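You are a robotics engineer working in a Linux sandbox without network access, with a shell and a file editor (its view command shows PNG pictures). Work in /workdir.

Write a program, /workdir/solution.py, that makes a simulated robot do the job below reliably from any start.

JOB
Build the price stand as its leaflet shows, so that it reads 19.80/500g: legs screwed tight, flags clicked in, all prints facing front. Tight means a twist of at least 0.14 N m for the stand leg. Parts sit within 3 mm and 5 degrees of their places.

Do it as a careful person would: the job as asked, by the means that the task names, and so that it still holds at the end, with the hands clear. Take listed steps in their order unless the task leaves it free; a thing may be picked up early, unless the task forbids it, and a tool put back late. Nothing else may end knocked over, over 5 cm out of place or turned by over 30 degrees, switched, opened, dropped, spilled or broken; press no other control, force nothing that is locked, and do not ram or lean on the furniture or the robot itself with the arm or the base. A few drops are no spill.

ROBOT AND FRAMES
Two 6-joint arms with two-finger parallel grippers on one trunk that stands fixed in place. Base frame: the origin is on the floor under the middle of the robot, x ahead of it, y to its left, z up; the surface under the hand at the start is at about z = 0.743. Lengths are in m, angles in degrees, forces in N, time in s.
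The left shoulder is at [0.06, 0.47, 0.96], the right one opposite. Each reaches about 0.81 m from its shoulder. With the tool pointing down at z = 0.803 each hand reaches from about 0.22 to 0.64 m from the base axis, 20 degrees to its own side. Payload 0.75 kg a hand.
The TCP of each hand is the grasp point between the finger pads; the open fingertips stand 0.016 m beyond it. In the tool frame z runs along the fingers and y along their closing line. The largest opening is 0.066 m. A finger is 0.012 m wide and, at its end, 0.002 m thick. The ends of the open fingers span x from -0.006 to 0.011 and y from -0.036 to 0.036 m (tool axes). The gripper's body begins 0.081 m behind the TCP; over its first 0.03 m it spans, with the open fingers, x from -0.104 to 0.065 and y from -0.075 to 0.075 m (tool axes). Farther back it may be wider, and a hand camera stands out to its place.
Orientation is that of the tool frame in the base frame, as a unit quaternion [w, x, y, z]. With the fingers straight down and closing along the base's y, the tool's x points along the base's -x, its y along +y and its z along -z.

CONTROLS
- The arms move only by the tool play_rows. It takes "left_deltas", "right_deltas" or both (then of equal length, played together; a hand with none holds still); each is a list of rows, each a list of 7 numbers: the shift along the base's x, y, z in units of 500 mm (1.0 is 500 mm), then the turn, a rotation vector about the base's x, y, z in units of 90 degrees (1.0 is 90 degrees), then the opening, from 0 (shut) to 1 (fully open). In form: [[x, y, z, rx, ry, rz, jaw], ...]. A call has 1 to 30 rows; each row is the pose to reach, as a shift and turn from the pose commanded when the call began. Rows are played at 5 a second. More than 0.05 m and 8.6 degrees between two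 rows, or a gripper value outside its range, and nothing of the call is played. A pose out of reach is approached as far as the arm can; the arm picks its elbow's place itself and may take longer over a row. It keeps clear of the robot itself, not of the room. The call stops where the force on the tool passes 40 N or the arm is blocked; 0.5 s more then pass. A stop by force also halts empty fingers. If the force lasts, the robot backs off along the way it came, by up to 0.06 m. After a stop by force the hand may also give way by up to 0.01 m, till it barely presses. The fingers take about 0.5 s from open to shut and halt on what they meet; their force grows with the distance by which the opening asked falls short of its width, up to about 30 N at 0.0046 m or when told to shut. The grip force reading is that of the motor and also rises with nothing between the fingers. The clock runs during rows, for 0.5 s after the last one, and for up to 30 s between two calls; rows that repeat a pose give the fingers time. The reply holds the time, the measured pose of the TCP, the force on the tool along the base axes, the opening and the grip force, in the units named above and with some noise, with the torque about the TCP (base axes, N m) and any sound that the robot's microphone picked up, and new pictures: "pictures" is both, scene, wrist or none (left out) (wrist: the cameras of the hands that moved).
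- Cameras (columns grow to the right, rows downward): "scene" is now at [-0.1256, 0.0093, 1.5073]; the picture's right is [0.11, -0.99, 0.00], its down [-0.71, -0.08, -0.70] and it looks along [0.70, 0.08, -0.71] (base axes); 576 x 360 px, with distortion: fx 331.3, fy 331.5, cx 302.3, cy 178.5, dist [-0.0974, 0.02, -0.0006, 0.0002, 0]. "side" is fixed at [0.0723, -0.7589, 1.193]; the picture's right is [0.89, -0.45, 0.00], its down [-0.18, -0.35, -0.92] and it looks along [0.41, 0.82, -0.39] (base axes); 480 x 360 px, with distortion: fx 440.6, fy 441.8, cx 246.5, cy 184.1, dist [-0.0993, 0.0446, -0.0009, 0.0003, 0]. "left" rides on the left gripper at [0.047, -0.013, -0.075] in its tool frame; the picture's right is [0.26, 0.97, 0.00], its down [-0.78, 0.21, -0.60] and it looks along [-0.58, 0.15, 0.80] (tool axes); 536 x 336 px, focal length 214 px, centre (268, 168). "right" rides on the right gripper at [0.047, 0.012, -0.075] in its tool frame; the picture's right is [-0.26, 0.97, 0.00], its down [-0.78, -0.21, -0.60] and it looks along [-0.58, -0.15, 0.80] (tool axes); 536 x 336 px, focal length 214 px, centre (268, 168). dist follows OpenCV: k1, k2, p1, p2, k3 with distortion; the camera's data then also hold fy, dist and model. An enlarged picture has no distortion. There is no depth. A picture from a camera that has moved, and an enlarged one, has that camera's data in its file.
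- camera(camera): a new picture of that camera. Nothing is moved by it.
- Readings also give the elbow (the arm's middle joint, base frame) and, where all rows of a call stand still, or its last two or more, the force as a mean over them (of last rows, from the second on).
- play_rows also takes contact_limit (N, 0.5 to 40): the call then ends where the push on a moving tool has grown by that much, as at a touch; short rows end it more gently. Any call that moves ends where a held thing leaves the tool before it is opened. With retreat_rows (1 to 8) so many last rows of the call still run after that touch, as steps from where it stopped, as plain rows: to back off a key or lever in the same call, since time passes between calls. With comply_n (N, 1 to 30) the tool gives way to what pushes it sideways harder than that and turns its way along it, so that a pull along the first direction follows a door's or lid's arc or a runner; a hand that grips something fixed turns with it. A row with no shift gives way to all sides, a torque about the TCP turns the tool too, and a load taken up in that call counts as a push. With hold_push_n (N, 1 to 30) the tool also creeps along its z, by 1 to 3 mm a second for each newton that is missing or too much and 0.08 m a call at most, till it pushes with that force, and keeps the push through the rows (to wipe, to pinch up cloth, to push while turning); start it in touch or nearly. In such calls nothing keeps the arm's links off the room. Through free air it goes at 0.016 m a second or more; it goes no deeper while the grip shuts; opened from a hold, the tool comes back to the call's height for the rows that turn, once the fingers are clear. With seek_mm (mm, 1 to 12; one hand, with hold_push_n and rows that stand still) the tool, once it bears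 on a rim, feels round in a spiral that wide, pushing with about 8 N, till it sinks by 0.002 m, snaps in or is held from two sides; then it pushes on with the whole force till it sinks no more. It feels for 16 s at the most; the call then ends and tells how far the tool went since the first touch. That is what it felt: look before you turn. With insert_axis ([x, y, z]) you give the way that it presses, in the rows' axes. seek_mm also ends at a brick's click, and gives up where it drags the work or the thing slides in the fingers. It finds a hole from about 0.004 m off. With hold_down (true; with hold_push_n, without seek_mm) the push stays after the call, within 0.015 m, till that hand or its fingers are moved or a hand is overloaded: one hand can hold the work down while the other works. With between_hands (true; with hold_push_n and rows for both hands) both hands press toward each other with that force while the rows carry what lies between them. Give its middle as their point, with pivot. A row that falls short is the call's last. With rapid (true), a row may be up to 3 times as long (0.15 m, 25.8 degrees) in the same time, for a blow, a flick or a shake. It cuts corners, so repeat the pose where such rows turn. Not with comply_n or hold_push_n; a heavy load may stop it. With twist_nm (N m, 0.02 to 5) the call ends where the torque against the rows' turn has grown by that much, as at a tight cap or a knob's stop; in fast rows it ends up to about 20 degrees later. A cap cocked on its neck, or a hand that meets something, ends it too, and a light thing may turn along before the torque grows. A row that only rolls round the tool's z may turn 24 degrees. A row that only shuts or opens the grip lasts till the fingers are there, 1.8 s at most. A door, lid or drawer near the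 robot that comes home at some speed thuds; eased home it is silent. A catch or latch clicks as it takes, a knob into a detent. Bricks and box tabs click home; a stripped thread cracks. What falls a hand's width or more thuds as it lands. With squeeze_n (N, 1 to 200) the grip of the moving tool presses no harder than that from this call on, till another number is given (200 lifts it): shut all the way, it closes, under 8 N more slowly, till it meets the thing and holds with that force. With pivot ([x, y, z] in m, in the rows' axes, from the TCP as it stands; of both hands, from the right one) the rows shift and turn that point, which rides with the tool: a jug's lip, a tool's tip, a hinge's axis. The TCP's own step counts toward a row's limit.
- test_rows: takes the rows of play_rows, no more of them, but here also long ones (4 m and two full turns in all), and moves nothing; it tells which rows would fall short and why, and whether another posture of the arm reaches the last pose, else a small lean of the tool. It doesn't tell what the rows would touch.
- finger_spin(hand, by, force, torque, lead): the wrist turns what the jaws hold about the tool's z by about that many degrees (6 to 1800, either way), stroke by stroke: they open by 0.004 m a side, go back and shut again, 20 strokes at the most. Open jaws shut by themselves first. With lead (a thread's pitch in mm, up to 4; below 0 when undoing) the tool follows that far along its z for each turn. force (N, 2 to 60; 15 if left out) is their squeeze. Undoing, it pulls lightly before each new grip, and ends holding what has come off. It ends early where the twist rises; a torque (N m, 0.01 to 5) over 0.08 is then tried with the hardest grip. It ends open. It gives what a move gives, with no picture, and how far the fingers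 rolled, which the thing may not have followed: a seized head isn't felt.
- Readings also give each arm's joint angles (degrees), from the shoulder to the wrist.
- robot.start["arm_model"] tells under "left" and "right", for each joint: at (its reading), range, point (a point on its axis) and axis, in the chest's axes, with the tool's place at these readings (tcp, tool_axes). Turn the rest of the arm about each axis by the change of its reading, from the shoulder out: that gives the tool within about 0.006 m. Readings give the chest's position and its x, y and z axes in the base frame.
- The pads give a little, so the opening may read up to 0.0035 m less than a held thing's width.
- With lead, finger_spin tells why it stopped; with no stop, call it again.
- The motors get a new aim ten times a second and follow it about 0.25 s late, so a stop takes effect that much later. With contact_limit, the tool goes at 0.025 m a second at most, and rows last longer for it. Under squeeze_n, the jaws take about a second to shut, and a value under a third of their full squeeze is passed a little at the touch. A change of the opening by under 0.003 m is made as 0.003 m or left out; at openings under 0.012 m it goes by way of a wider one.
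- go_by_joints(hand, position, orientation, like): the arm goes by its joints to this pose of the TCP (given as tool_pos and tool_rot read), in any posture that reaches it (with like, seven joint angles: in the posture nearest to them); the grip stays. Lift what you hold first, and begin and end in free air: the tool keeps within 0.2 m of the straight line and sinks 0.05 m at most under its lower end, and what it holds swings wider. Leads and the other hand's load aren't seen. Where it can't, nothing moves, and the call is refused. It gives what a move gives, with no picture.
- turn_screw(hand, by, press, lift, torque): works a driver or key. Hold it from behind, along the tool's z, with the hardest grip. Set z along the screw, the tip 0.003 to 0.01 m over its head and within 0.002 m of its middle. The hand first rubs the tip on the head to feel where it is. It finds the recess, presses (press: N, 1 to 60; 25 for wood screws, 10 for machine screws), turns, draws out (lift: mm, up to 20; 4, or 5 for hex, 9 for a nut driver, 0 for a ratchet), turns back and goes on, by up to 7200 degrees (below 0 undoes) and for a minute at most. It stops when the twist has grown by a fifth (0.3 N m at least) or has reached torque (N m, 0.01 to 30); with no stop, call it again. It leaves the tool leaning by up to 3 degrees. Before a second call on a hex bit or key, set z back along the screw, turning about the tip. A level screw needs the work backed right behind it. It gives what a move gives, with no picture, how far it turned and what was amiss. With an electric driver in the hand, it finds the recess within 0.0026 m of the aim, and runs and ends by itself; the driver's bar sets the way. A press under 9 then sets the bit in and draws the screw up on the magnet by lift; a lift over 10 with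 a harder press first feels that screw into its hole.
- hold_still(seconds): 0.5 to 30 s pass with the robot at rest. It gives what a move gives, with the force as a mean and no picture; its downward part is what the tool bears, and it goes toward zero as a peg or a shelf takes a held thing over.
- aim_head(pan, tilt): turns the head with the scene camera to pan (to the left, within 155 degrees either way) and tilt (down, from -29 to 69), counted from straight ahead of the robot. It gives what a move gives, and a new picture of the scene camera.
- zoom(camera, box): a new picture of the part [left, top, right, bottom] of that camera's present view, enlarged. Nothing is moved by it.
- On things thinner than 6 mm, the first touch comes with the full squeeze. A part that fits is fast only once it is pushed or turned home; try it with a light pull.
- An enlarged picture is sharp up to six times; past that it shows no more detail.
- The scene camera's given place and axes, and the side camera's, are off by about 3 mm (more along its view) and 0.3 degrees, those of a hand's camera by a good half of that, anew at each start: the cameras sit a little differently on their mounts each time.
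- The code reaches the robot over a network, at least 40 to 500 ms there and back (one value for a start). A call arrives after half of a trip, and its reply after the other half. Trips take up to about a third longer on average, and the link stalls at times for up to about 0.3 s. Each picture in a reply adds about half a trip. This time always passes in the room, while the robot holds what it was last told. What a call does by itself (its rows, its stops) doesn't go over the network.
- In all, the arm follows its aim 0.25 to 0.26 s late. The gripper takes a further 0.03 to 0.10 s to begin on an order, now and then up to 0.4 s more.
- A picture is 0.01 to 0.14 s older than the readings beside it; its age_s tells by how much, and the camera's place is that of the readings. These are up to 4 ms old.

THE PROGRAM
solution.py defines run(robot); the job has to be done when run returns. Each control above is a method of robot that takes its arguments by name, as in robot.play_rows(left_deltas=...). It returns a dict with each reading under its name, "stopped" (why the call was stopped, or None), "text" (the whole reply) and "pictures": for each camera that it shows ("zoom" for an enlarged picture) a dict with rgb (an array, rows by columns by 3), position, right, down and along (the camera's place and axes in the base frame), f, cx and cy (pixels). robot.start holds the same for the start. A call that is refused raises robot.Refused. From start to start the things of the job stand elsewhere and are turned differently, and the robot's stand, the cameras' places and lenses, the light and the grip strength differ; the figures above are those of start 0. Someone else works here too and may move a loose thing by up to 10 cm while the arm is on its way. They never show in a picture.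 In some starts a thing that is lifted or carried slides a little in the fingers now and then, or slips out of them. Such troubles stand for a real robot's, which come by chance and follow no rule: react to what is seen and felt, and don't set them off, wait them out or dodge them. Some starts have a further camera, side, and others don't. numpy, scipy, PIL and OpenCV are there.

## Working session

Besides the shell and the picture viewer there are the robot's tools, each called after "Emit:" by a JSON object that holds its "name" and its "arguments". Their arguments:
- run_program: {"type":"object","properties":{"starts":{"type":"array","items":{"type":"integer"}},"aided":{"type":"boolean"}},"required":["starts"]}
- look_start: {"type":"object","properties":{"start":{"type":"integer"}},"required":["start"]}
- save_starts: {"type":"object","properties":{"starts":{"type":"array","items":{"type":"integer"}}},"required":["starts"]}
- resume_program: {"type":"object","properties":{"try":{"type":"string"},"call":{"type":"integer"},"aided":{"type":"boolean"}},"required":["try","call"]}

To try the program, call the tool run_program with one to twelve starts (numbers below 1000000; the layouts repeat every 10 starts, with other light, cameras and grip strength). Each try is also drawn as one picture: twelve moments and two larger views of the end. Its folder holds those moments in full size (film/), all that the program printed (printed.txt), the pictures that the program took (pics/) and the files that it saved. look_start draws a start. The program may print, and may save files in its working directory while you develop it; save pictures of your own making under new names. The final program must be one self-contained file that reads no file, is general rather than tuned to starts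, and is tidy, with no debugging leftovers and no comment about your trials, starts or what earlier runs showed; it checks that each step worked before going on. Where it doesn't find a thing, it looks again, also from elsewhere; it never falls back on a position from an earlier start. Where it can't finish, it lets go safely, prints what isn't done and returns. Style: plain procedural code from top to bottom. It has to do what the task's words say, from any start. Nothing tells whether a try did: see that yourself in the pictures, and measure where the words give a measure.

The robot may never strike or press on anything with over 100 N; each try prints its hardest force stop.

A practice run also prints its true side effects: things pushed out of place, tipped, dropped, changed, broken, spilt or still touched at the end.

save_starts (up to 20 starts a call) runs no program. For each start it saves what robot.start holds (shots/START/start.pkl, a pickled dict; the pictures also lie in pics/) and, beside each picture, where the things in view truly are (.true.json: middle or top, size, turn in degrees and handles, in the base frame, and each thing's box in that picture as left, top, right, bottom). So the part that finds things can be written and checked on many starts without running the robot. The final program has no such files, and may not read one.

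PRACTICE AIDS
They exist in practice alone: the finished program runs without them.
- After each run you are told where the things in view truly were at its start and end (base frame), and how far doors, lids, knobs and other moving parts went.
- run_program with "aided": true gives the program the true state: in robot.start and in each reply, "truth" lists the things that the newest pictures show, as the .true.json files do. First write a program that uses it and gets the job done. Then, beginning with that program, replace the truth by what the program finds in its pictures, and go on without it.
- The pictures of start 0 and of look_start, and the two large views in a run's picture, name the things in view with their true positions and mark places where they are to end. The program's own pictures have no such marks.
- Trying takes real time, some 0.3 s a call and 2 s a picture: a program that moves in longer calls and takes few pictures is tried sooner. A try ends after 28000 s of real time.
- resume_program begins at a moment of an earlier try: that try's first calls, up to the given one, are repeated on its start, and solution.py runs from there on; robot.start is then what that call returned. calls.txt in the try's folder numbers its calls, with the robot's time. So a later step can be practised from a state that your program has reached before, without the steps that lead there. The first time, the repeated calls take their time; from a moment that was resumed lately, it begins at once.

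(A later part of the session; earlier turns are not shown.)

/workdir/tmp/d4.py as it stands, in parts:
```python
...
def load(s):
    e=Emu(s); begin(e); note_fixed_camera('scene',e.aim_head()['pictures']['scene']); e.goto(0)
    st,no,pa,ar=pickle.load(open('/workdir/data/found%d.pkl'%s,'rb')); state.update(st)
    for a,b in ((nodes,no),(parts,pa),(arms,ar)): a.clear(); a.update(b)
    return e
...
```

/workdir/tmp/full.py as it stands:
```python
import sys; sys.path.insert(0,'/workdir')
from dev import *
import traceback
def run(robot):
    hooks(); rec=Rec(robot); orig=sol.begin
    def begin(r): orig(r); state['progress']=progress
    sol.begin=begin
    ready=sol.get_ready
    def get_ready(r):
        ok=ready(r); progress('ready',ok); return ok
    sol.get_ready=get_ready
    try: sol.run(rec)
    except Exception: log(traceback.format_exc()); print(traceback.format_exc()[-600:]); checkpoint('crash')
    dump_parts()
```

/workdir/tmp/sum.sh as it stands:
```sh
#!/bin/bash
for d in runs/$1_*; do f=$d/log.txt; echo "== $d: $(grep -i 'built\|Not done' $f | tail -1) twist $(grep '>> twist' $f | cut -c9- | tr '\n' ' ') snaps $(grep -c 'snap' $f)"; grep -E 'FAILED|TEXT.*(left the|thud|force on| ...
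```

View /workdir/tmp/a.png

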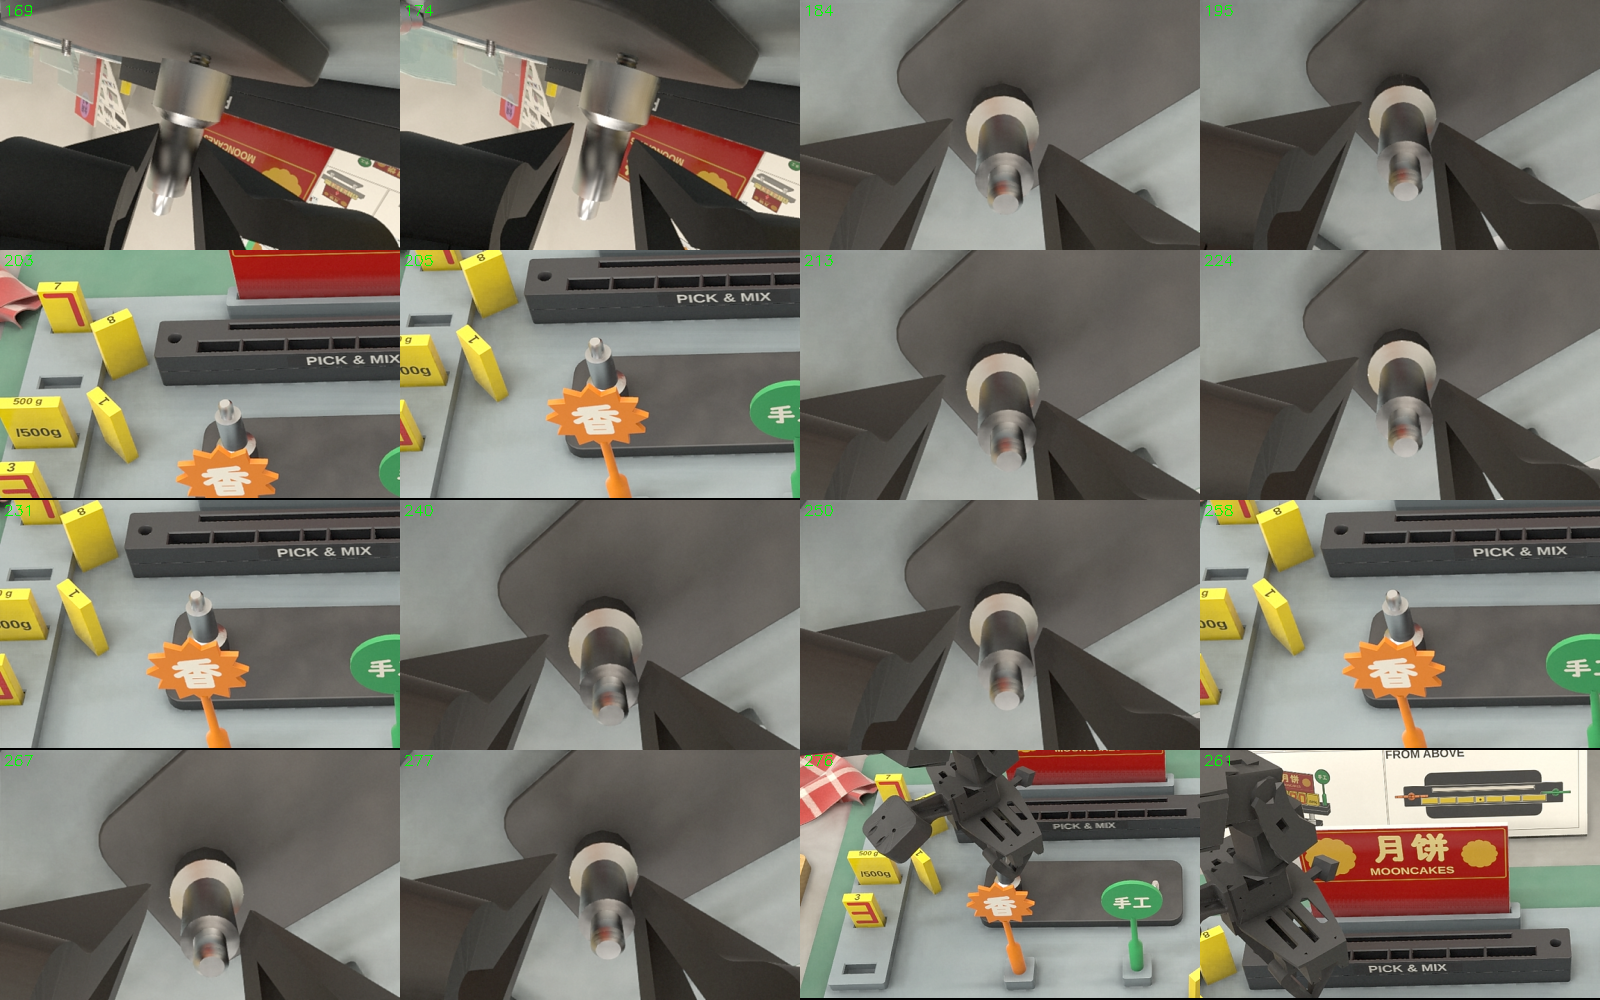

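View /workdir/runs/043_start218/film.png

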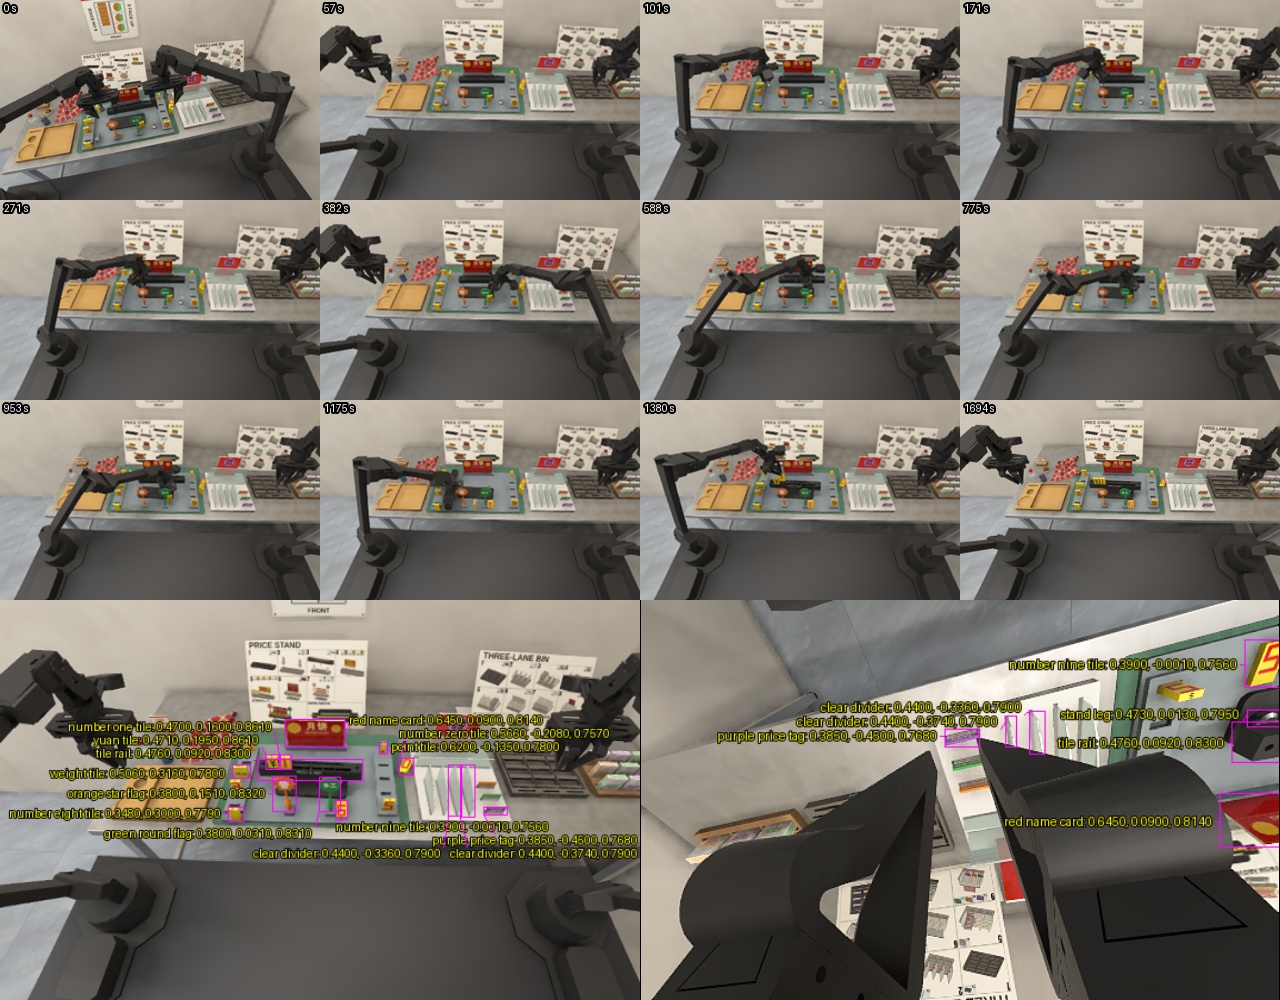

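```bash
cd /workdir && cat src/p4.py
```

```text
# ---------------------------------------------------------------------------- choosing grasps

LIFT, BACK_OFF, FINGER_GAP, GUARD_GAP, HELD_LEEWAY = 35.0, 45.0, 4.5, 3.0, 2.5
SKEWS = {"leg": (), "rail": (10, 18), "card": (3, 5, 7, 10)}
EASY_SKEW = {"rail": 10, "card": 4}
HOLDER_DEPTH = {"card": 17.0, "star": PIN_LENGTH, "round": PIN_LENGTH}


def grasp_table(kind):
    """All grasps of a kind of part, as tool poses in its frame with their width and cost."""
    if kind.startswith("tile"):
        width = float(kind[4:])
        grips = [(EX, 10, (0, 0, 18), 2, 0), (EX, 10, (0, 0, 0), 4, 2),
                 (EY, width, (0, 0, 17), 3, 0.3), (EY, width, (0, 0, 17), 0, 0.8),
                 (EY, width, (0, 0, 0), 3, 0.6), (EY, width, (0, 0, 0), 0, 1.1),
                 (EY, width, (0, 0, -17), 3, 3), (EY, width, (0, 0, -17), 0, 3.5),
                 (EZ, 56, (0, 0, 0), 3, 1.5), (EZ, 56, (0, 0, 0), 0, 2)]
    elif kind == "leg":
        grips = [(EY, 18, (0, 0, 35), 5, 0)]
    elif kind == "rail":
        grips = [(EX, 38, (0, y, 24), 3, abs(y) / 6) for y in (0, -15, 15, -30, 30)]
    elif kind == "card":
        spots = [(0, 111)] + [(s * y, z) for s in (-1, 1)
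                              for y, z in ((25, 111), (50, 111), (80, 111), (80, 80))]
        grips = [(EX, 5, (0, y, z), 2, abs(y) / 30) for y, z in spots]
    else:
        grips = [(EX, 5, (0, 0, 118), 5, 0), (EY, 14, (0, 0, 30), 3, 6)]
    poses, widths, costs = [], [], []
    for axis, width, point, depth, cost in grips:
        for z in rot(np.outer(np.arange(0, 360, 10) * DEG, axis)) @ np.roll(axis, 1):
            for y in (axis, -axis):
                R = np.c_[np.cross(y, z), y, z]
                poses.append(pose(point + depth * z - R @ FINGERTIP, R))
                widths.append(width)
                costs.append(cost)
    poses = np.array(poses)
    own = placed_boxes(np.eye(4), SHAPES[kind]["boxes"])
    keep = gaps(apply(poses, PALM_BALLS[:, :3]), PALM_BALLS[:, 3], own) > 4
    return dict(kind=kind, T=poses[keep], width=np.array(widths)[keep], cost=np.array(costs)[keep],
                leeway=np.zeros(keep.sum()))


GRASPS = {kind: grasp_table(kind) for kind in SHAPES if kind not in ("board", "foot")}


def alike(kind, T):
    """The poses that make no difference to a part's job: a leg may be turned about its axis."""
    if kind != "leg":
        return T[None]
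    level = np.arctan2(-T[2, 0], T[2, 1]) + np.pi / 2 if abs(T[2, 2]) < 0.7 else 0
    return T @ turn(EZ, level + np.arange(0, 360, 15 if abs(T[2, 2]) > 0.7 else 180) * DEG)


def stance_costs(hand, T, widths, leeway, boxes):
    """What it costs to come to these tool poses open and to rise from them; inf if it cannot.
    The leeway, in mm and degrees, is how far a pose may eat into the margins."""
    cost, leeway = np.full(len(T), np.inf), np.maximum(leeway, 1.2 * state["daring"])
    k = np.flatnonzero(T[:, 2, 2] < 0.2 + DEG * leeway)
    if len(k) == 0:
        return cost
    q = joints_at(hand, np.stack([T[k], T[k] @ up(-BACK_OFF / 3), T[k] @ up(-BACK_OFF),
                                  up(LIFT) @ T[k]]))
    room = joint_room(q).min(0)
    fine = (room > -DEG * leeway[k]) & (np.nan_to_num(np.ptp(q, axis=0).max(1), nan=9) < 40 * DEG)
    k, q, room = k[fine], q[:, fine], room[fine]
    for width in np.unique(widths[k]):
        balls = tool_balls(hand, min(width + 2 * FINGER_GAP, FULL_OPENING))
        i = np.flatnonzero(widths[k] == width)
        gap = np.full(len(i), 30.0)
        for stage in q:
            if len(i):
                gap = np.minimum(gap, clearance(hand, stage[i], balls, boxes, False))
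                fine = gap > 0.3 - leeway[k[i]]
                i, gap = i[fine], gap[fine]
        tilt = np.arccos(np.clip(-T[k[i], 2, 2], -1, 1))
        cost[k[i]] = (3 * np.maximum(1 - gap / 7, 0) ** 2 + (tilt / (70 * DEG)) ** 2
                      + 1.5 * np.maximum(1 - room[i] / (20 * DEG), 0) ** 2)
    return cost


def grasp_costs(table, T, boxes, wanted=None, skews=()):
    """Cost and tool pose of each hand's grasps of a part at pose T. A skewed grasp meets the
    part at an angle, and the part swings square as it is lifted."""
    kind, skews = table["kind"], np.r_[0, skews, np.negative(skews)]
    strain = (skews / EASY_SKEW.get(kind, 7)) ** 2
    leans = twist(np.outer(skews * DEG, np.r_[0, 0, 0, EX]), FINGERTIP - 4 * EZ)
    cost = np.full((2, len(table["T"])), np.inf)
    tools, squares = np.zeros((2,) + cost.shape + (4, 4))
    for h, hand in enumerate(HANDS):
        k = np.arange(cost.shape[1]) if wanted is None else np.flatnonzero(wanted[h])
        if len(k):
            square = alike(kind, T)[None] @ table["T"][k, None]
            options = (square[:, :, None] @ leans).reshape(len(k), -1, 4, 4)
            widths, leeway = np.repeat([table["width"][k], table["leeway"][k]], options.shape[1], 1)
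            costs = stance_costs(hand, options.reshape(-1, 4, 4), widths, leeway, boxes)
            costs = (costs.reshape(len(k), -1, len(skews)) + strain).reshape(len(k), -1)
            best, each = costs.argmin(1), np.arange(len(k))
            cost[h, k] = costs[each, best] + table["cost"][k] / 2
            tools[h, k], squares[h, k] = options[each, best], square[each, best // len(skews)]
    return cost, tools, squares


def resting_poses(kind):
    """The ways a part can be set down on the origin."""
    if kind.startswith("tile"):
        ways = [(up(28), 30), (up(5) @ turn(EY, 90 * DEG), 45), (up(5) @ turn(EY, -90 * DEG), 45)]
    elif kind == "leg":
        ways = [(np.eye(4), 360), (pose((-30, 0, 13.9)) @ turn(EY, 96.6 * DEG), 45)]
    elif kind == "rail":
        ways = [(np.eye(4), 15)]
    else:
        ways = []
    return [turn(EZ, a * DEG) @ T for T, step in ways for a in range(0, 360, step)]


def set_down_places(name, boxes):
    """Poses in a holder or on the free part of the board, where a part can wait."""
    kind = parts[name]["kind"]
    if kind in HOLDER_DEPTH:
        others = solids(["board", name])
        return [T for parent, T in seats(kind) if parent == "board" and (
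            T[0, 0] > 0.99 or kind != "card") and overlap(kind, T, others) < 0]
    raised = [(T, half) for T, half in boxes if inv(T)[2, 3] + half @ np.abs(T[:3, 2]) > 1]
    grid = np.array([(x, y, 6.0) for x in range(-135, 121, 15) for y in range(-170, 171, 10)])
    free = np.minimum(gaps(grid[:, None], np.array([25.0]), raised) + 25, 48)
    spots, (count, spacing) = [], (200, 14) if kind == "rail" else (12, 65)
    for k in np.argsort(-free + 0.03 * grid[:, 0]):
        if free[k] > 24 and all(np.linalg.norm(grid[k] - spot) > spacing for spot in spots):
            spots.append(grid[k])
    ways = resting_poses(kind)
    poses = np.array([pose(spot * (1, 1, 0)) @ T for spot in spots[:count] for T in ways])
    if len(poses) == 0:
        return []
    balls = part_balls(SHAPES[kind])
    middles = apply(poses, balls[:, :3])
    return list(poses[(gaps(middles, balls[:, 3], raised) > (3 if state["daring"] else 6))
                      & (middles[:, :, 0].min(1) > -153)])


def first_grasps(name, boxes):
    """The grasps that a part can be taken by now, or the one that it is held by."""
    table = GRASPS[parts[name]["kind"]]
    if held(name):
        hand, grip = parent_of(name), inv(nodes[name]["T"])
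        table = dict(table, T=np.vstack([[grip], table["T"]]), cost=np.r_[3, table["cost"]],
                     width=np.r_[parts[name]["width"], table["width"]],
                     leeway=np.r_[HELD_LEEWAY, table["leeway"]])
        costs = np.full((2, len(table["T"])), np.inf)
        costs[HANDS.index(hand), 0] = 0
        return table, costs, *np.tile(where(hand), (2,) + costs.shape + (1, 1))
    free = np.outer([not arms[hand]["held"] for hand in HANDS], np.ones(len(table["T"])))
    sunk = overlap(table["kind"], where(name), solids([name])) > 4
    skews = SKEWS.get(table["kind"], (3, 6) if sunk else (5, 10))
    return table, *grasp_costs(table, where(name), boxes, free, skews)


def plan(name, goal, without=(), keep_free=None):
    """The first step of the cheapest way to bring a part to its goal, with at most three
    set-downs; None if there is no way. With boxes to keep free, the step is a set-down."""
    boxes = obstacles([name, *without])
    table, taking, tools, squares = first_grasps(name, boxes)
    for hand, tool in parts[name]["failed grasps"]:
        h = HANDS.index(hand)
        taking[h] += 4 * (angle(inv(tool) @ tools[h]) < 25 * DEG) * (not held(name))
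    if not np.isfinite(taking.min()):
        return None

    def penalty(T):
        return 6 * sum(np.abs(apply(T, EX * 20) - apply(old, EX * 20)).max() < 12
                       for old in parts[name]["failed places"]) * held(name)

    boxes += keep_free or []
    giving = 2 * grasp_costs(table, goal, boxes)[0]
    total = taking + giving + (np.inf if keep_free else penalty(goal))
    target = [goal] * taking.size
    if total.min() > 9 + 6 * held(name):
        places = set_down_places(name, boxes)
        wanted = np.isfinite(taking) | np.isfinite(giving)
        costs = [grasp_costs(table, T, boxes, wanted)[0] for T in places]
        onward = np.array([5 + (cost + giving).min() for cost in costs])
        if places and min(total.min(), (np.min(costs + taking, (1, 2)) + onward).min()) > 20:
            costs = [grasp_costs(table, T, boxes)[0] for T in places]
            for _ in range(2):
                via = np.min(costs + onward[:, None, None], 0)
                onward = np.minimum(onward, 5 + np.min(costs + via, (1, 2)))
        for T, cost, rest in zip(places, costs, onward):
            own = taking + cost + penalty(T) + (min(rest, 40) if keep_free or held(name) else rest)
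            target = [T if better else old for better, old in zip((own < total).ravel(), target)]
            total = np.minimum(own, total)
    if not np.isfinite(total.min()):
        return None
    h, k = np.unravel_index(total.argmin(), total.shape)
    target = target[total.argmin()]
    return dict(hand=HANDS[h], tool=tools[h, k], square=squares[h, k], width=table["width"][k],
                cost=total.min(), target=target, final=target is goal)
```

```bash
cd /workdir && python3 - <<'E'
import json,glob,cv2,numpy as np
run='043_start218'
fs=sorted(glob.glob('/workdir/runs/%s/pics/*.json'%run),key=lambda f:int(f.split('/')[-1].split('_')[0]))
P=np.array([0.41,0.0,0.77]); ims=[]
for f in fs:
    j=json.load(open(f))
    if j['position'][2]<1.4 or not (500<j['f']<700): continue
    d=P-j['position']; z=d@j['along']; u=j['cx']+j['f']*(d@j['right'])/z; v=j['cy']+j['f']*(d@j['down'])/z
    im=cv2.imread(f[:-4]+'png'); c=cv2.getRectSubPix(im,(110,90),(u,v)); c=cv2.resize(c,None,fx=1.4,fy=1.4,interpolation=cv2.INTER_CUBIC)
    cv2.putText(c,f.split('/')[-1].split('_')[0],(2,12),0,0.45,(0,0,255),1); ims.append(c)
print(len(ims))
while len(ims)%10: ims.append(ims[0]*0)
cv2.imwrite('/workdir/tmp/a.png',np.vstack([np.hstack(ims[i:i+10]) for i in range(0,len(ims),10)]))
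E
```

```text
43
```

View /workdir/tmp/a.png

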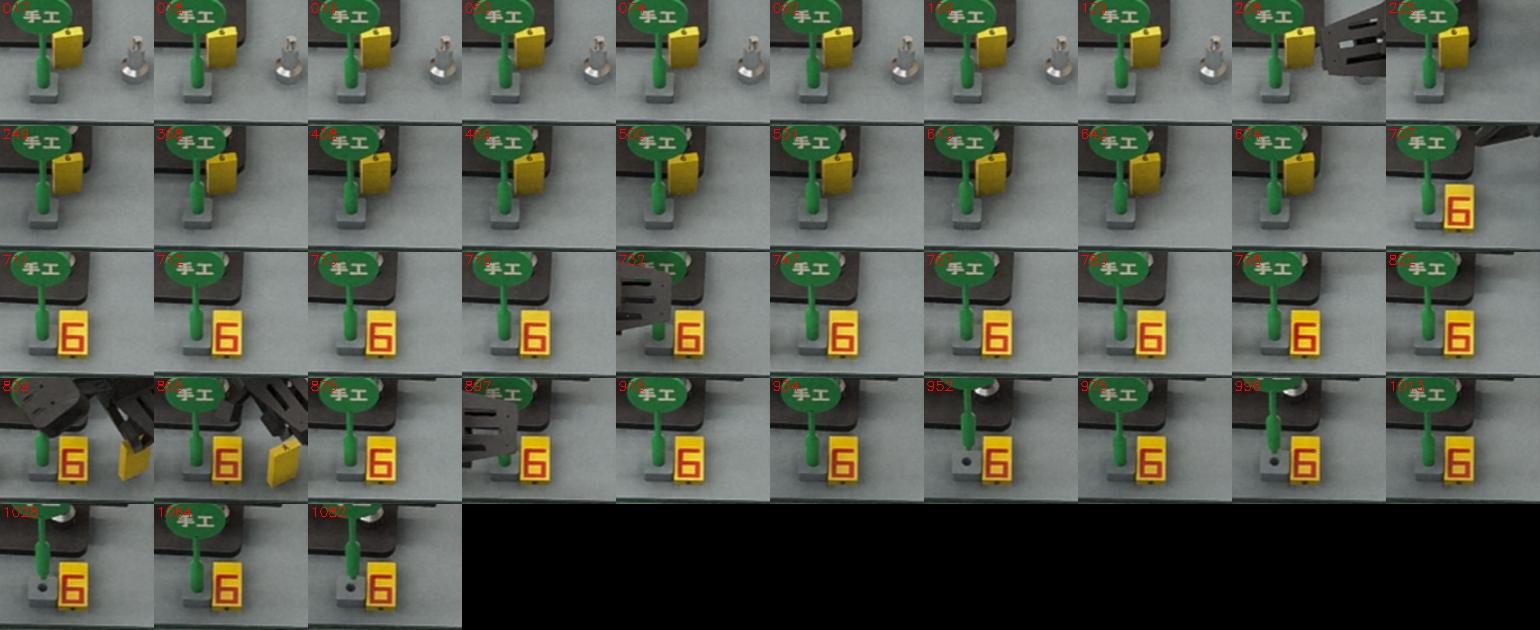

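```bash
cd /workdir && cp tmp/full.py solution.py
```

```text
(no output)
```

Emit:
{"name": "run_program", "arguments": {"starts": [218,219]}}

```text
start 218: the program ran to its end; ended at 1949 s after 1195 calls; force stops 1, the hardest at 40 N; side effects: none; picture: runs/044_start218/film.png
truly, at the start (base frame, m): tile rail middle [0.582, 0.061, 0.768], turned 91.0 degrees; yuan tile middle [0.491, -0.185, 0.771], turned 48.0 degrees; number one tile middle [0.607, 0.268, 0.779], turned 5.0 degrees; number nine tile middle [0.417, 0.006, 0.779], turned 101.0 degrees; point tile middle [0.621, -0.135, 0.78], turned -90.0 degrees; number eight tile middle [0.348, 0.299, 0.779], turned 85.0 degrees; number zero tile middle [0.566, -0.208, 0.757], turned -120.0 degrees; weight tile middle [0.505, 0.315, 0.78], turned -90.0 degrees; red name card middle [0.645, 0.09, 0.814], turned -90.0 degrees; stand leg middle [0.404, 0.262, 0.762], turned -72.0 degrees; stand leg middle [0.405, -0.065, 0.782], turned -90.0 degrees; orange star flag middle [0.38, 0.15, 0.832], turned -90.0 degrees; green round flag middle [0.38, 0.03, 0.831], turned -90.0 degrees; stand foot middle [0.48, 0.09, 0.763], turned -90.0 degrees; number five tile middle [0.389, -0.135, 0.78], turned -90.0 degrees; number three tile middle [0.447, 0.315, 0.78], turned -90.0 degrees
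truly, at the end (base frame, m): tile rail middle [0.475, 0.092, 0.83], turned -94.0 degrees; yuan tile middle [0.473, 0.195, 0.861], turned -94.0 degrees; number one tile middle [0.47, 0.161, 0.861], turned -94.0 degrees; number nine tile middle [0.468, 0.127, 0.861], turned -94.0 degrees; point tile middle [0.466, 0.1, 0.861], turned -94.0 degrees; number eight tile middle [0.465, 0.073, 0.861], turned -94.0 degrees; number zero tile middle [0.462, 0.039, 0.861], turned -94.0 degrees; weight tile middle [0.46, -0.002, 0.861], turned -94.0 degrees; red name card middle [0.486, 0.092, 0.895], turned -94.0 degrees; stand leg middle [0.48, 0.172, 0.795], turned 137.0 degrees; stand leg middle [0.469, 0.012, 0.795], turned -108.0 degrees; orange star flag middle [0.484, 0.228, 0.913], turned -94.0 degrees; green round flag middle [0.466, -0.044, 0.911], turned -93.0 degrees; purple price tag middle [0.385, -0.45, 0.768], turned -90.0 degrees; clear divider middle [0.44, -0.374, 0.79], turned 0.0 degrees; clear divider middle [0.44, -0.336, 0.79], turned 0.0 degrees

start 219: the program ran to its end; ended at 1355 s after 961 calls; force stops 0; side effects: none; picture: runs/044_start219/film.png
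truly, at the start (base frame, m): tile rail middle [0.535, 0.09, 0.768], turned -90.0 degrees; yuan tile middle [0.307, -0.115, 0.779], turned 69.0 degrees; number one tile middle [0.455, 0.262, 0.779], turned 42.0 degrees; number nine tile middle [0.298, -0.036, 0.779], turned 128.0 degrees; point tile middle [0.571, -0.135, 0.78], turned -90.0 degrees; number eight tile middle [0.535, 0.269, 0.779], turned 121.0 degrees; number zero tile middle [0.302, -0.159, 0.779], turned -99.0 degrees; weight tile middle [0.455, 0.315, 0.78], turned -90.0 degrees; red name card middle [0.595, 0.09, 0.814], turned -90.0 degrees; stand leg middle [0.354, 0.252, 0.762], turned -87.0 degrees; stand leg middle [0.378, -0.076, 0.764], turned 22.0 degrees; orange star flag middle [0.33, 0.15, 0.832], turned -90.0 degrees; green round flag middle [0.33, 0.03, 0.831], turned -90.0 degrees; number five tile middle [0.339, -0.135, 0.78], turned -90.0 degrees; number three tile middle [0.397, 0.315, 0.78], turned -90.0 degrees; clear divider middle [0.39, -0.26, 0.79], turned 0.0 degrees
truly, at the end (base frame, m): tile rail middle [0.423, 0.09, 0.83], turned -91.0 degrees; yuan tile middle [0.416, 0.192, 0.861], turned -91.0 degrees; number one tile middle [0.415, 0.158, 0.861], turned -91.0 degrees; number nine tile middle [0.415, 0.125, 0.861], turned -91.0 degrees; point tile middle [0.414, 0.098, 0.861], turned -91.0 degrees; number eight tile middle [0.414, 0.071, 0.861], turned -91.0 degrees; number zero tile middle [0.413, 0.037, 0.861], turned -91.0 degrees; weight tile middle [0.411, -0.004, 0.861], turned -91.0 degrees; red name card middle [0.434, 0.09, 0.895], turned -91.0 degrees; stand leg middle [0.425, 0.171, 0.795], turned 125.0 degrees; stand leg middle [0.42, 0.011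, 0.795], turned -102.0 degrees; orange star flag middle [0.426, 0.226, 0.913], turned -92.0 degrees; green round flag middle [0.419, -0.046, 0.911], turned -91.0 degrees; purple price tag middle [0.335, -0.45, 0.768], turned -90.0 degrees; clear divider middle [0.39, -0.374, 0.79], turned 0.0 degrees; clear divider middle [0.39, -0.336, 0.79], turned 0.0 degrees
```

```bash
cd /workdir; tmp/sum.sh 044; grep -nE '^#+ .* (wind|put|lose|survey|fit|plan) |>> (stroke|twist)|PROGRESS' runs/044_start218/log.txt | cut -c1-150 | head -120
```

```text
== runs/044_start218: >> 1195 The price stand is built. twist  0.28  0.37  snaps 2
## 482 t=883 clear_way rail rail
   TEXT 1148 stopped in row 2 (right hand): the force on the tool passed its limit at 40 N (the readings are from after the stop); the comma
== runs/044_start219: >> 961 The price stand is built. twist  0.22  0.27  0.27  snaps 2
## 203 t=336 lose leg 0
### 355 t=612 lose rail
### 372 t=632 lose rail
### 389 t=653 lose rail
### 405 t=672 lose rail
27:# 55 survey -> None cpu 48
28:PROGRESS ready True 85.2
47:# 55 t=85 fit left leg
48:## 55 t=85 plan leg 0 [-24.7  79.8  17.5   0.    0.   -0. ]
49:## 55 plan -> {hand=left tool=[-96.5 172.   22.4  -2.3 176.2   0.1] width=18 cost=9.14 target=[  45.   150.    13.9 -134.4    0.   119.7] final=Fal
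72:## 77 t=114 plan leg 0 [-24.6  79.9  17.5   0.    0.   -0.1]
73:## 77 plan -> {hand=left tool=[-97.3 171.4  56.3  -3.1 176.5   0.3] width=18 cost=10.20 target=[  45.   150.    13.9 -134.4    0.   119.7] final=Fa
74:## 77 t=114 put leg 0 board [  45.   150.    13.9 -134.4    0.   119.7] 0
90:## 94 put -> True cpu 2
91:## 94 t=138 plan leg 0 [-24.5  79.7  17.5   0.    0.   -0. ]
92:## 94 plan -> {hand=left tool=[   3.5  149.2   17.9 -171.    -0.3  -55.9] width=18 cost=2.78 target=[-24.5  79.7  17.5   0.    0.   -0. ] final=Tru
111:## 112 t=159 plan leg 0 [-24.6  79.7  17.5   0.    0.   -0. ]
112:## 112 plan -> {hand=left tool=[   1.1  150.6   48.9 -171.3   -0.2  -55.2] width=18 cost=4.59 target=[-24.6  79.7  17.5   0.    0.   -0. ] final=T
113:## 112 t=159 put leg 0 foot [ 0.  80.  17.5  0.   0.   0. ] 6.50
136:## 136 put -> True cpu 3
137:# 136 fit -> True cpu 10
138:# 136 t=192 wind leg 0 80.00 {width=18}
146:>> stroke 148 32 False open 16.5 [np.float64(5.4)]
151:>> stroke 157 32 False open 16.3 [np.float64(5.0)]
156:>> stroke 166 32 False open 16.4 [np.float64(4.3)]
161:>> stroke 175 32 False open 16.3 [np.float64(3.7)]
166:>> stroke 184 32 False open 16.3 [np.float64(2.9)]
171:>> stroke 193 32 False open 16.3 [np.float64(2.2)]
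177:>> stroke 201 32 True open 16.4 [np.float64(1.3)]
178:>> twist 0.28
182:# 218 wind -> 0.28 cpu 4
183:PROGRESS left leg True 388.7
202:# 218 t=389 fit right leg
203:## 218 t=389 plan leg 1 [-24.3 -80.7  17.5   0.    0.   -0.3]
204:## 218 plan -> {hand=right tool=[-100.3 -163.3   43.3 -110.1 -110.5  -29.9] width=18 cost=0.68 target=[-24.3 -80.7  17.5   0.    0.   -0.3] final=
223:## 237 t=415 plan leg 1 [-24.6 -80.6  17.5   0.    0.   -0.3]
224:## 237 plan -> {hand=right tool=[ -98.2 -161.6   77.7 -111.1 -109.8  -30.2] width=18 cost=3.46 target=[-24.6 -80.6  17.5   0.    0.   -0.3] final=
225:## 237 t=415 put leg 1 foot [  0.  -80.   17.5   0.    0.    0. ] 6.50
244:## 256 put -> True cpu 2
245:# 256 fit -> True cpu 4
246:# 256 t=438 wind leg 1 -80.00 {width=18}
255:>> stroke 267 9 False open 16.6 [np.float64(0.2), np.float64(5.7)]
260:>> stroke 274 9 False open 16.4 [np.float64(0.2), np.float64(5.6)]
265:>> stroke 281 9 False open 16.3 [np.float64(0.2), np.float64(5.2)]
270:>> stroke 288 9 False open 16.5 [np.float64(0.2), np.float64(5.1)]
275:>> stroke 295 9 False open 16.6 [np.float64(0.2), np.float64(4.9)]
280:>> stroke 302 9 False open 16.4 [np.float64(0.2), np.float64(4.7)]
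285:>> stroke 309 9 False open 16.3 [np.float64(0.2), np.float64(4.5)]
290:>> stroke 316 9 False open 16.6 [np.float64(0.2), np.float64(4.2)]
295:>> stroke 323 9 False open 16.6 [np.float64(0.2), np.float64(4.1)]
300:>> stroke 330 9 False open 16.4 [np.float64(0.2), np.float64(3.7)]
305:>> stroke 337 9 False open 16.4 [np.float64(0.2), np.float64(3.3)]
310:>> stroke 344 9 False open 16.6 [np.float64(0.2), np.float64(3.3)]
315:>> stroke 351 9 False open 16.6 [np.float64(0.2), np.float64(3.0)]
320:>> stroke 358 9 False open 16.4 [np.float64(0.2), np.float64(2.7)]
325:>> stroke 365 9 False open 16.4 [np.float64(0.2), np.float64(2.6)]
328:# 368 wind -> 0 cpu 6
329:# 368 t=651 wind leg 1 -80.00 {width=28}
337:>> stroke 378 26 False open 25.1 [np.float64(0.2), np.float64(2.2)]
342:>> stroke 386 26 False open 26.9 [np.float64(0.2), np.float64(1.8)]
347:>> stroke 394 26 False open 25.0 [np.float64(0.2), np.float64(1.5)]
352:>> stroke 402 26 False open 26.9 [np.float64(0.2), np.float64(1.3)]
357:>> stroke 410 26 False open 25.1 [np.float64(0.2), np.float64(0.9)]
362:>> stroke 418 26 False open 26.9 [np.float64(0.2), np.float64(0.7)]
368:>> stroke 426 26 True open 25.1 [np.float64(0.2), np.float64(0.4)]
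369:>> twist 0.37
373:# 446 wind -> 0.37 cpu 4
374:PROGRESS right leg True 829.9
394:## 446 t=830 plan tile30 3 [-36.7  37.  109.8   0.    0.   -4.1]
395:## 446 plan -> {hand=right tool=[ -86.4  -92.9   56.9  -98.3 -119.9  -26.5] width=10.00 cost=7.75 target=[-135. -130.   28.    0.    0.   90.] fin
414:## 465 t=857 plan tile30 3 [-36.7  37.  109.8   0.    0.   -4.1]
415:## 465 plan -> {hand=right tool=[ -87.3  -94.    88.5  -98.1 -120.2  -26.2] width=10.00 cost=9.06 target=[-135. -130.   28.    0.    0.   90.] fin
416:## 465 t=857 put tile30 3 board [-135. -130.   28.    0.    0.   90.] 0
432:## 482 put -> True cpu 2
434:# 482 t=883 fit rail
435:## 482 t=883 plan rail [-30.5   2.5  62.    0.    0.   -4.1]
436:## 482 plan -> None cpu 1
438:### 482 t=883 plan rail [-30.5   2.5  62.    0.    0.   -4.1] [card star round tile30 3]
439:### 482 plan -> {hand=left tool=[  76.   -21.1   33.5  118.1 -110.    40.9] width=38 cost=7.58 target=[-15. 150.   0.  -0.  -0. -90.] final=False}
440:### 482 t=883 plan rail [-30.5   2.5  62.    0.    0.   -4.1] [card]
441:### 482 plan -> None cpu 1
442:### 482 t=883 plan rail [-30.5   2.5  62.    0.    0.   -4.1] [star]
443:### 482 plan -> None cpu 1
444:### 482 t=883 plan rail [-30.5   2.5  62.    0.    0.   -4.1] [round]
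445:### 482 plan -> None cpu 0
446:### 482 t=883 plan rail [-30.5   2.5  62.    0.    0.   -4.1] [tile30 3]
447:### 482 plan -> None cpu 1
448:### 482 t=883 plan rail [-30.5   2.5  62.    0.    0.   -4.1] [tile16]
449:### 482 plan -> None cpu 1
450:### 482 t=883 plan rail [-30.5   2.5  62.    0.    0.   -4.1] [tile30 4]
451:### 482 plan -> {hand=left tool=[  74.4  -21.3   33.1  122.7 -110.    49.9] width=38 cost=9.30 target=[-15. 150.   0.  -0.  -0. -90.] final=False}
453:#### 482 t=883 plan tile30 4 [-34.6  71.  109.8   0.    0.   -4.1]
454:#### 482 plan -> {hand=left tool=[ 97.4 178.   58.8  -6.9 149.4   2.1] width=10.00 cost=40.37 target=[-135.    0.   28.    0.    0.   90.] final=F
473:#### 501 t=916 plan tile30 4 [-34.6  71.  109.8   0.    0.   -4.1]
474:#### 501 plan -> {hand=left tool=[ 97.  177.1  96.6  -6.8 149.2   1.8] width=10.00 cost=22.08 target=[-135.    0.   28.    0.    0.   90.] final=F
475:#### 501 t=916 put tile30 4 board [-135.    0.   28.    0.    0.   90.] 0
490:#### 516 put -> True cpu 2
493:## 516 t=937 plan rail [-30.5   2.4  62.    0.    0.   -4. ]
494:## 516 plan -> {hand=left tool=[  74.4  -21.3   33.1  122.7 -110.    49.9] width=38 cost=9.31 target=[-15. 150.   0.  -0.  -0. -90.] final=False} 
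512:## 533 t=960 plan rail [-30.5   2.4  62.    0.    0.   -4.1]
513:## 533 plan -> {hand=left tool=[  74.2  -20.    63.4  122.2 -110.8   50.1] width=38 cost=7.28 target=[ 60. 150.   0.  -0.  -0. -90.] final=False} 
514:## 533 t=960 put rail board [ 60. 150.   0.  -0.  -0. -90.] 0
529:## 549 put -> True cpu 3
530:## 549 t=990 plan rail [-30.5   2.4  62.    0.    0.   -4.1]
531:## 549 plan -> {hand=left tool=[ 63.4 149.4  37.   -0.3 179.9  -0.4] width=38 cost=0.60 target=[-30.5   2.4  62.    0.    0.   -4.1] final=True} c
550:## 568 t=1015 plan rail [-30.4   2.4  62.    0.    0.   -4.1]
551:## 568 plan -> {hand=left tool=[  62.4  149.    71.3    0.5 -179.7    0.9] width=38 cost=3.20 target=[-30.4   2.4  62.    0.    0.   -4.1] final=T
552:## 568 t=1015 put rail foot [ 0.  0. 62.  0.  0.  0.] 13.00
568:## 584 put -> True cpu 2
569:# 584 fit -> True cpu 18
570:PROGRESS rail True 1036.5
589:# 584 t=1036 fit yuan
590:## 584 t=1036 plan tile30 6 [-31.8 104.6 109.9  -0.    0.   -4.1]
591:## 584 plan -> {hand=right tool=[ -11.8 -277.1   49.5 -158.9   62.4   27.3] width=30.00 cost=8.28 target=[ -75. -150.   28.    0.    0.   60.] fin
607:## 599 t=1061 plan tile30 6 [-32.  104.6 109.8  -0.   -0.   -4.1]
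608:## 599 plan -> {hand=right tool=[ -12.1 -278.    82.9 -159.1   61.9   27.2] width=30.00 cost=9.31 target=[ -75. -150.   28.    0.    0.   60.] fin
609:## 599 t=1061 put tile30 6 board [ -75. -150.   28.    0.    0.   60.] 0
624:## 614 put -> True cpu 2
625:## 614 t=1081 plan tile30 6 [-32.  104.6 109.8  -0.   -0.   -4.1]
626:## 614 plan -> {hand=left tool=[ -79.9 -147.9   58.4  170.8  -45.1   32.2] width=10.00 cost=3.11 target=[-32.  104.6 109.8  -0.   -0.   -4.1] fina
637:## 624 t=1103 plan tile30 6 [-32.1 104.6 109.9   0.    0.   -4. ]
638:## 624 plan -> {hand=left tool=[ -78.9 -148.8   58.7   39.9  147.1   -3.3] width=10.00 cost=3.20 target=[-32.1 104.6 109.9   0.    0.   -4. ] fina
645:## 630 t=1115 plan tile30 6 [-32.2 104.6 110.   -0.    0.   -4. ]
646:## 630 plan -> {hand=left tool=[ -80.6 -147.7   58.4  170.7  -45.8   31.3] width=10.00 cost=7.10 target=[-32.2 104.6 110.   -0.    0.   -4. ] fina
664:## 648 t=1139 plan tile30 6 [-32.2 104.7 110.   -0.    0.   -4. ]
```

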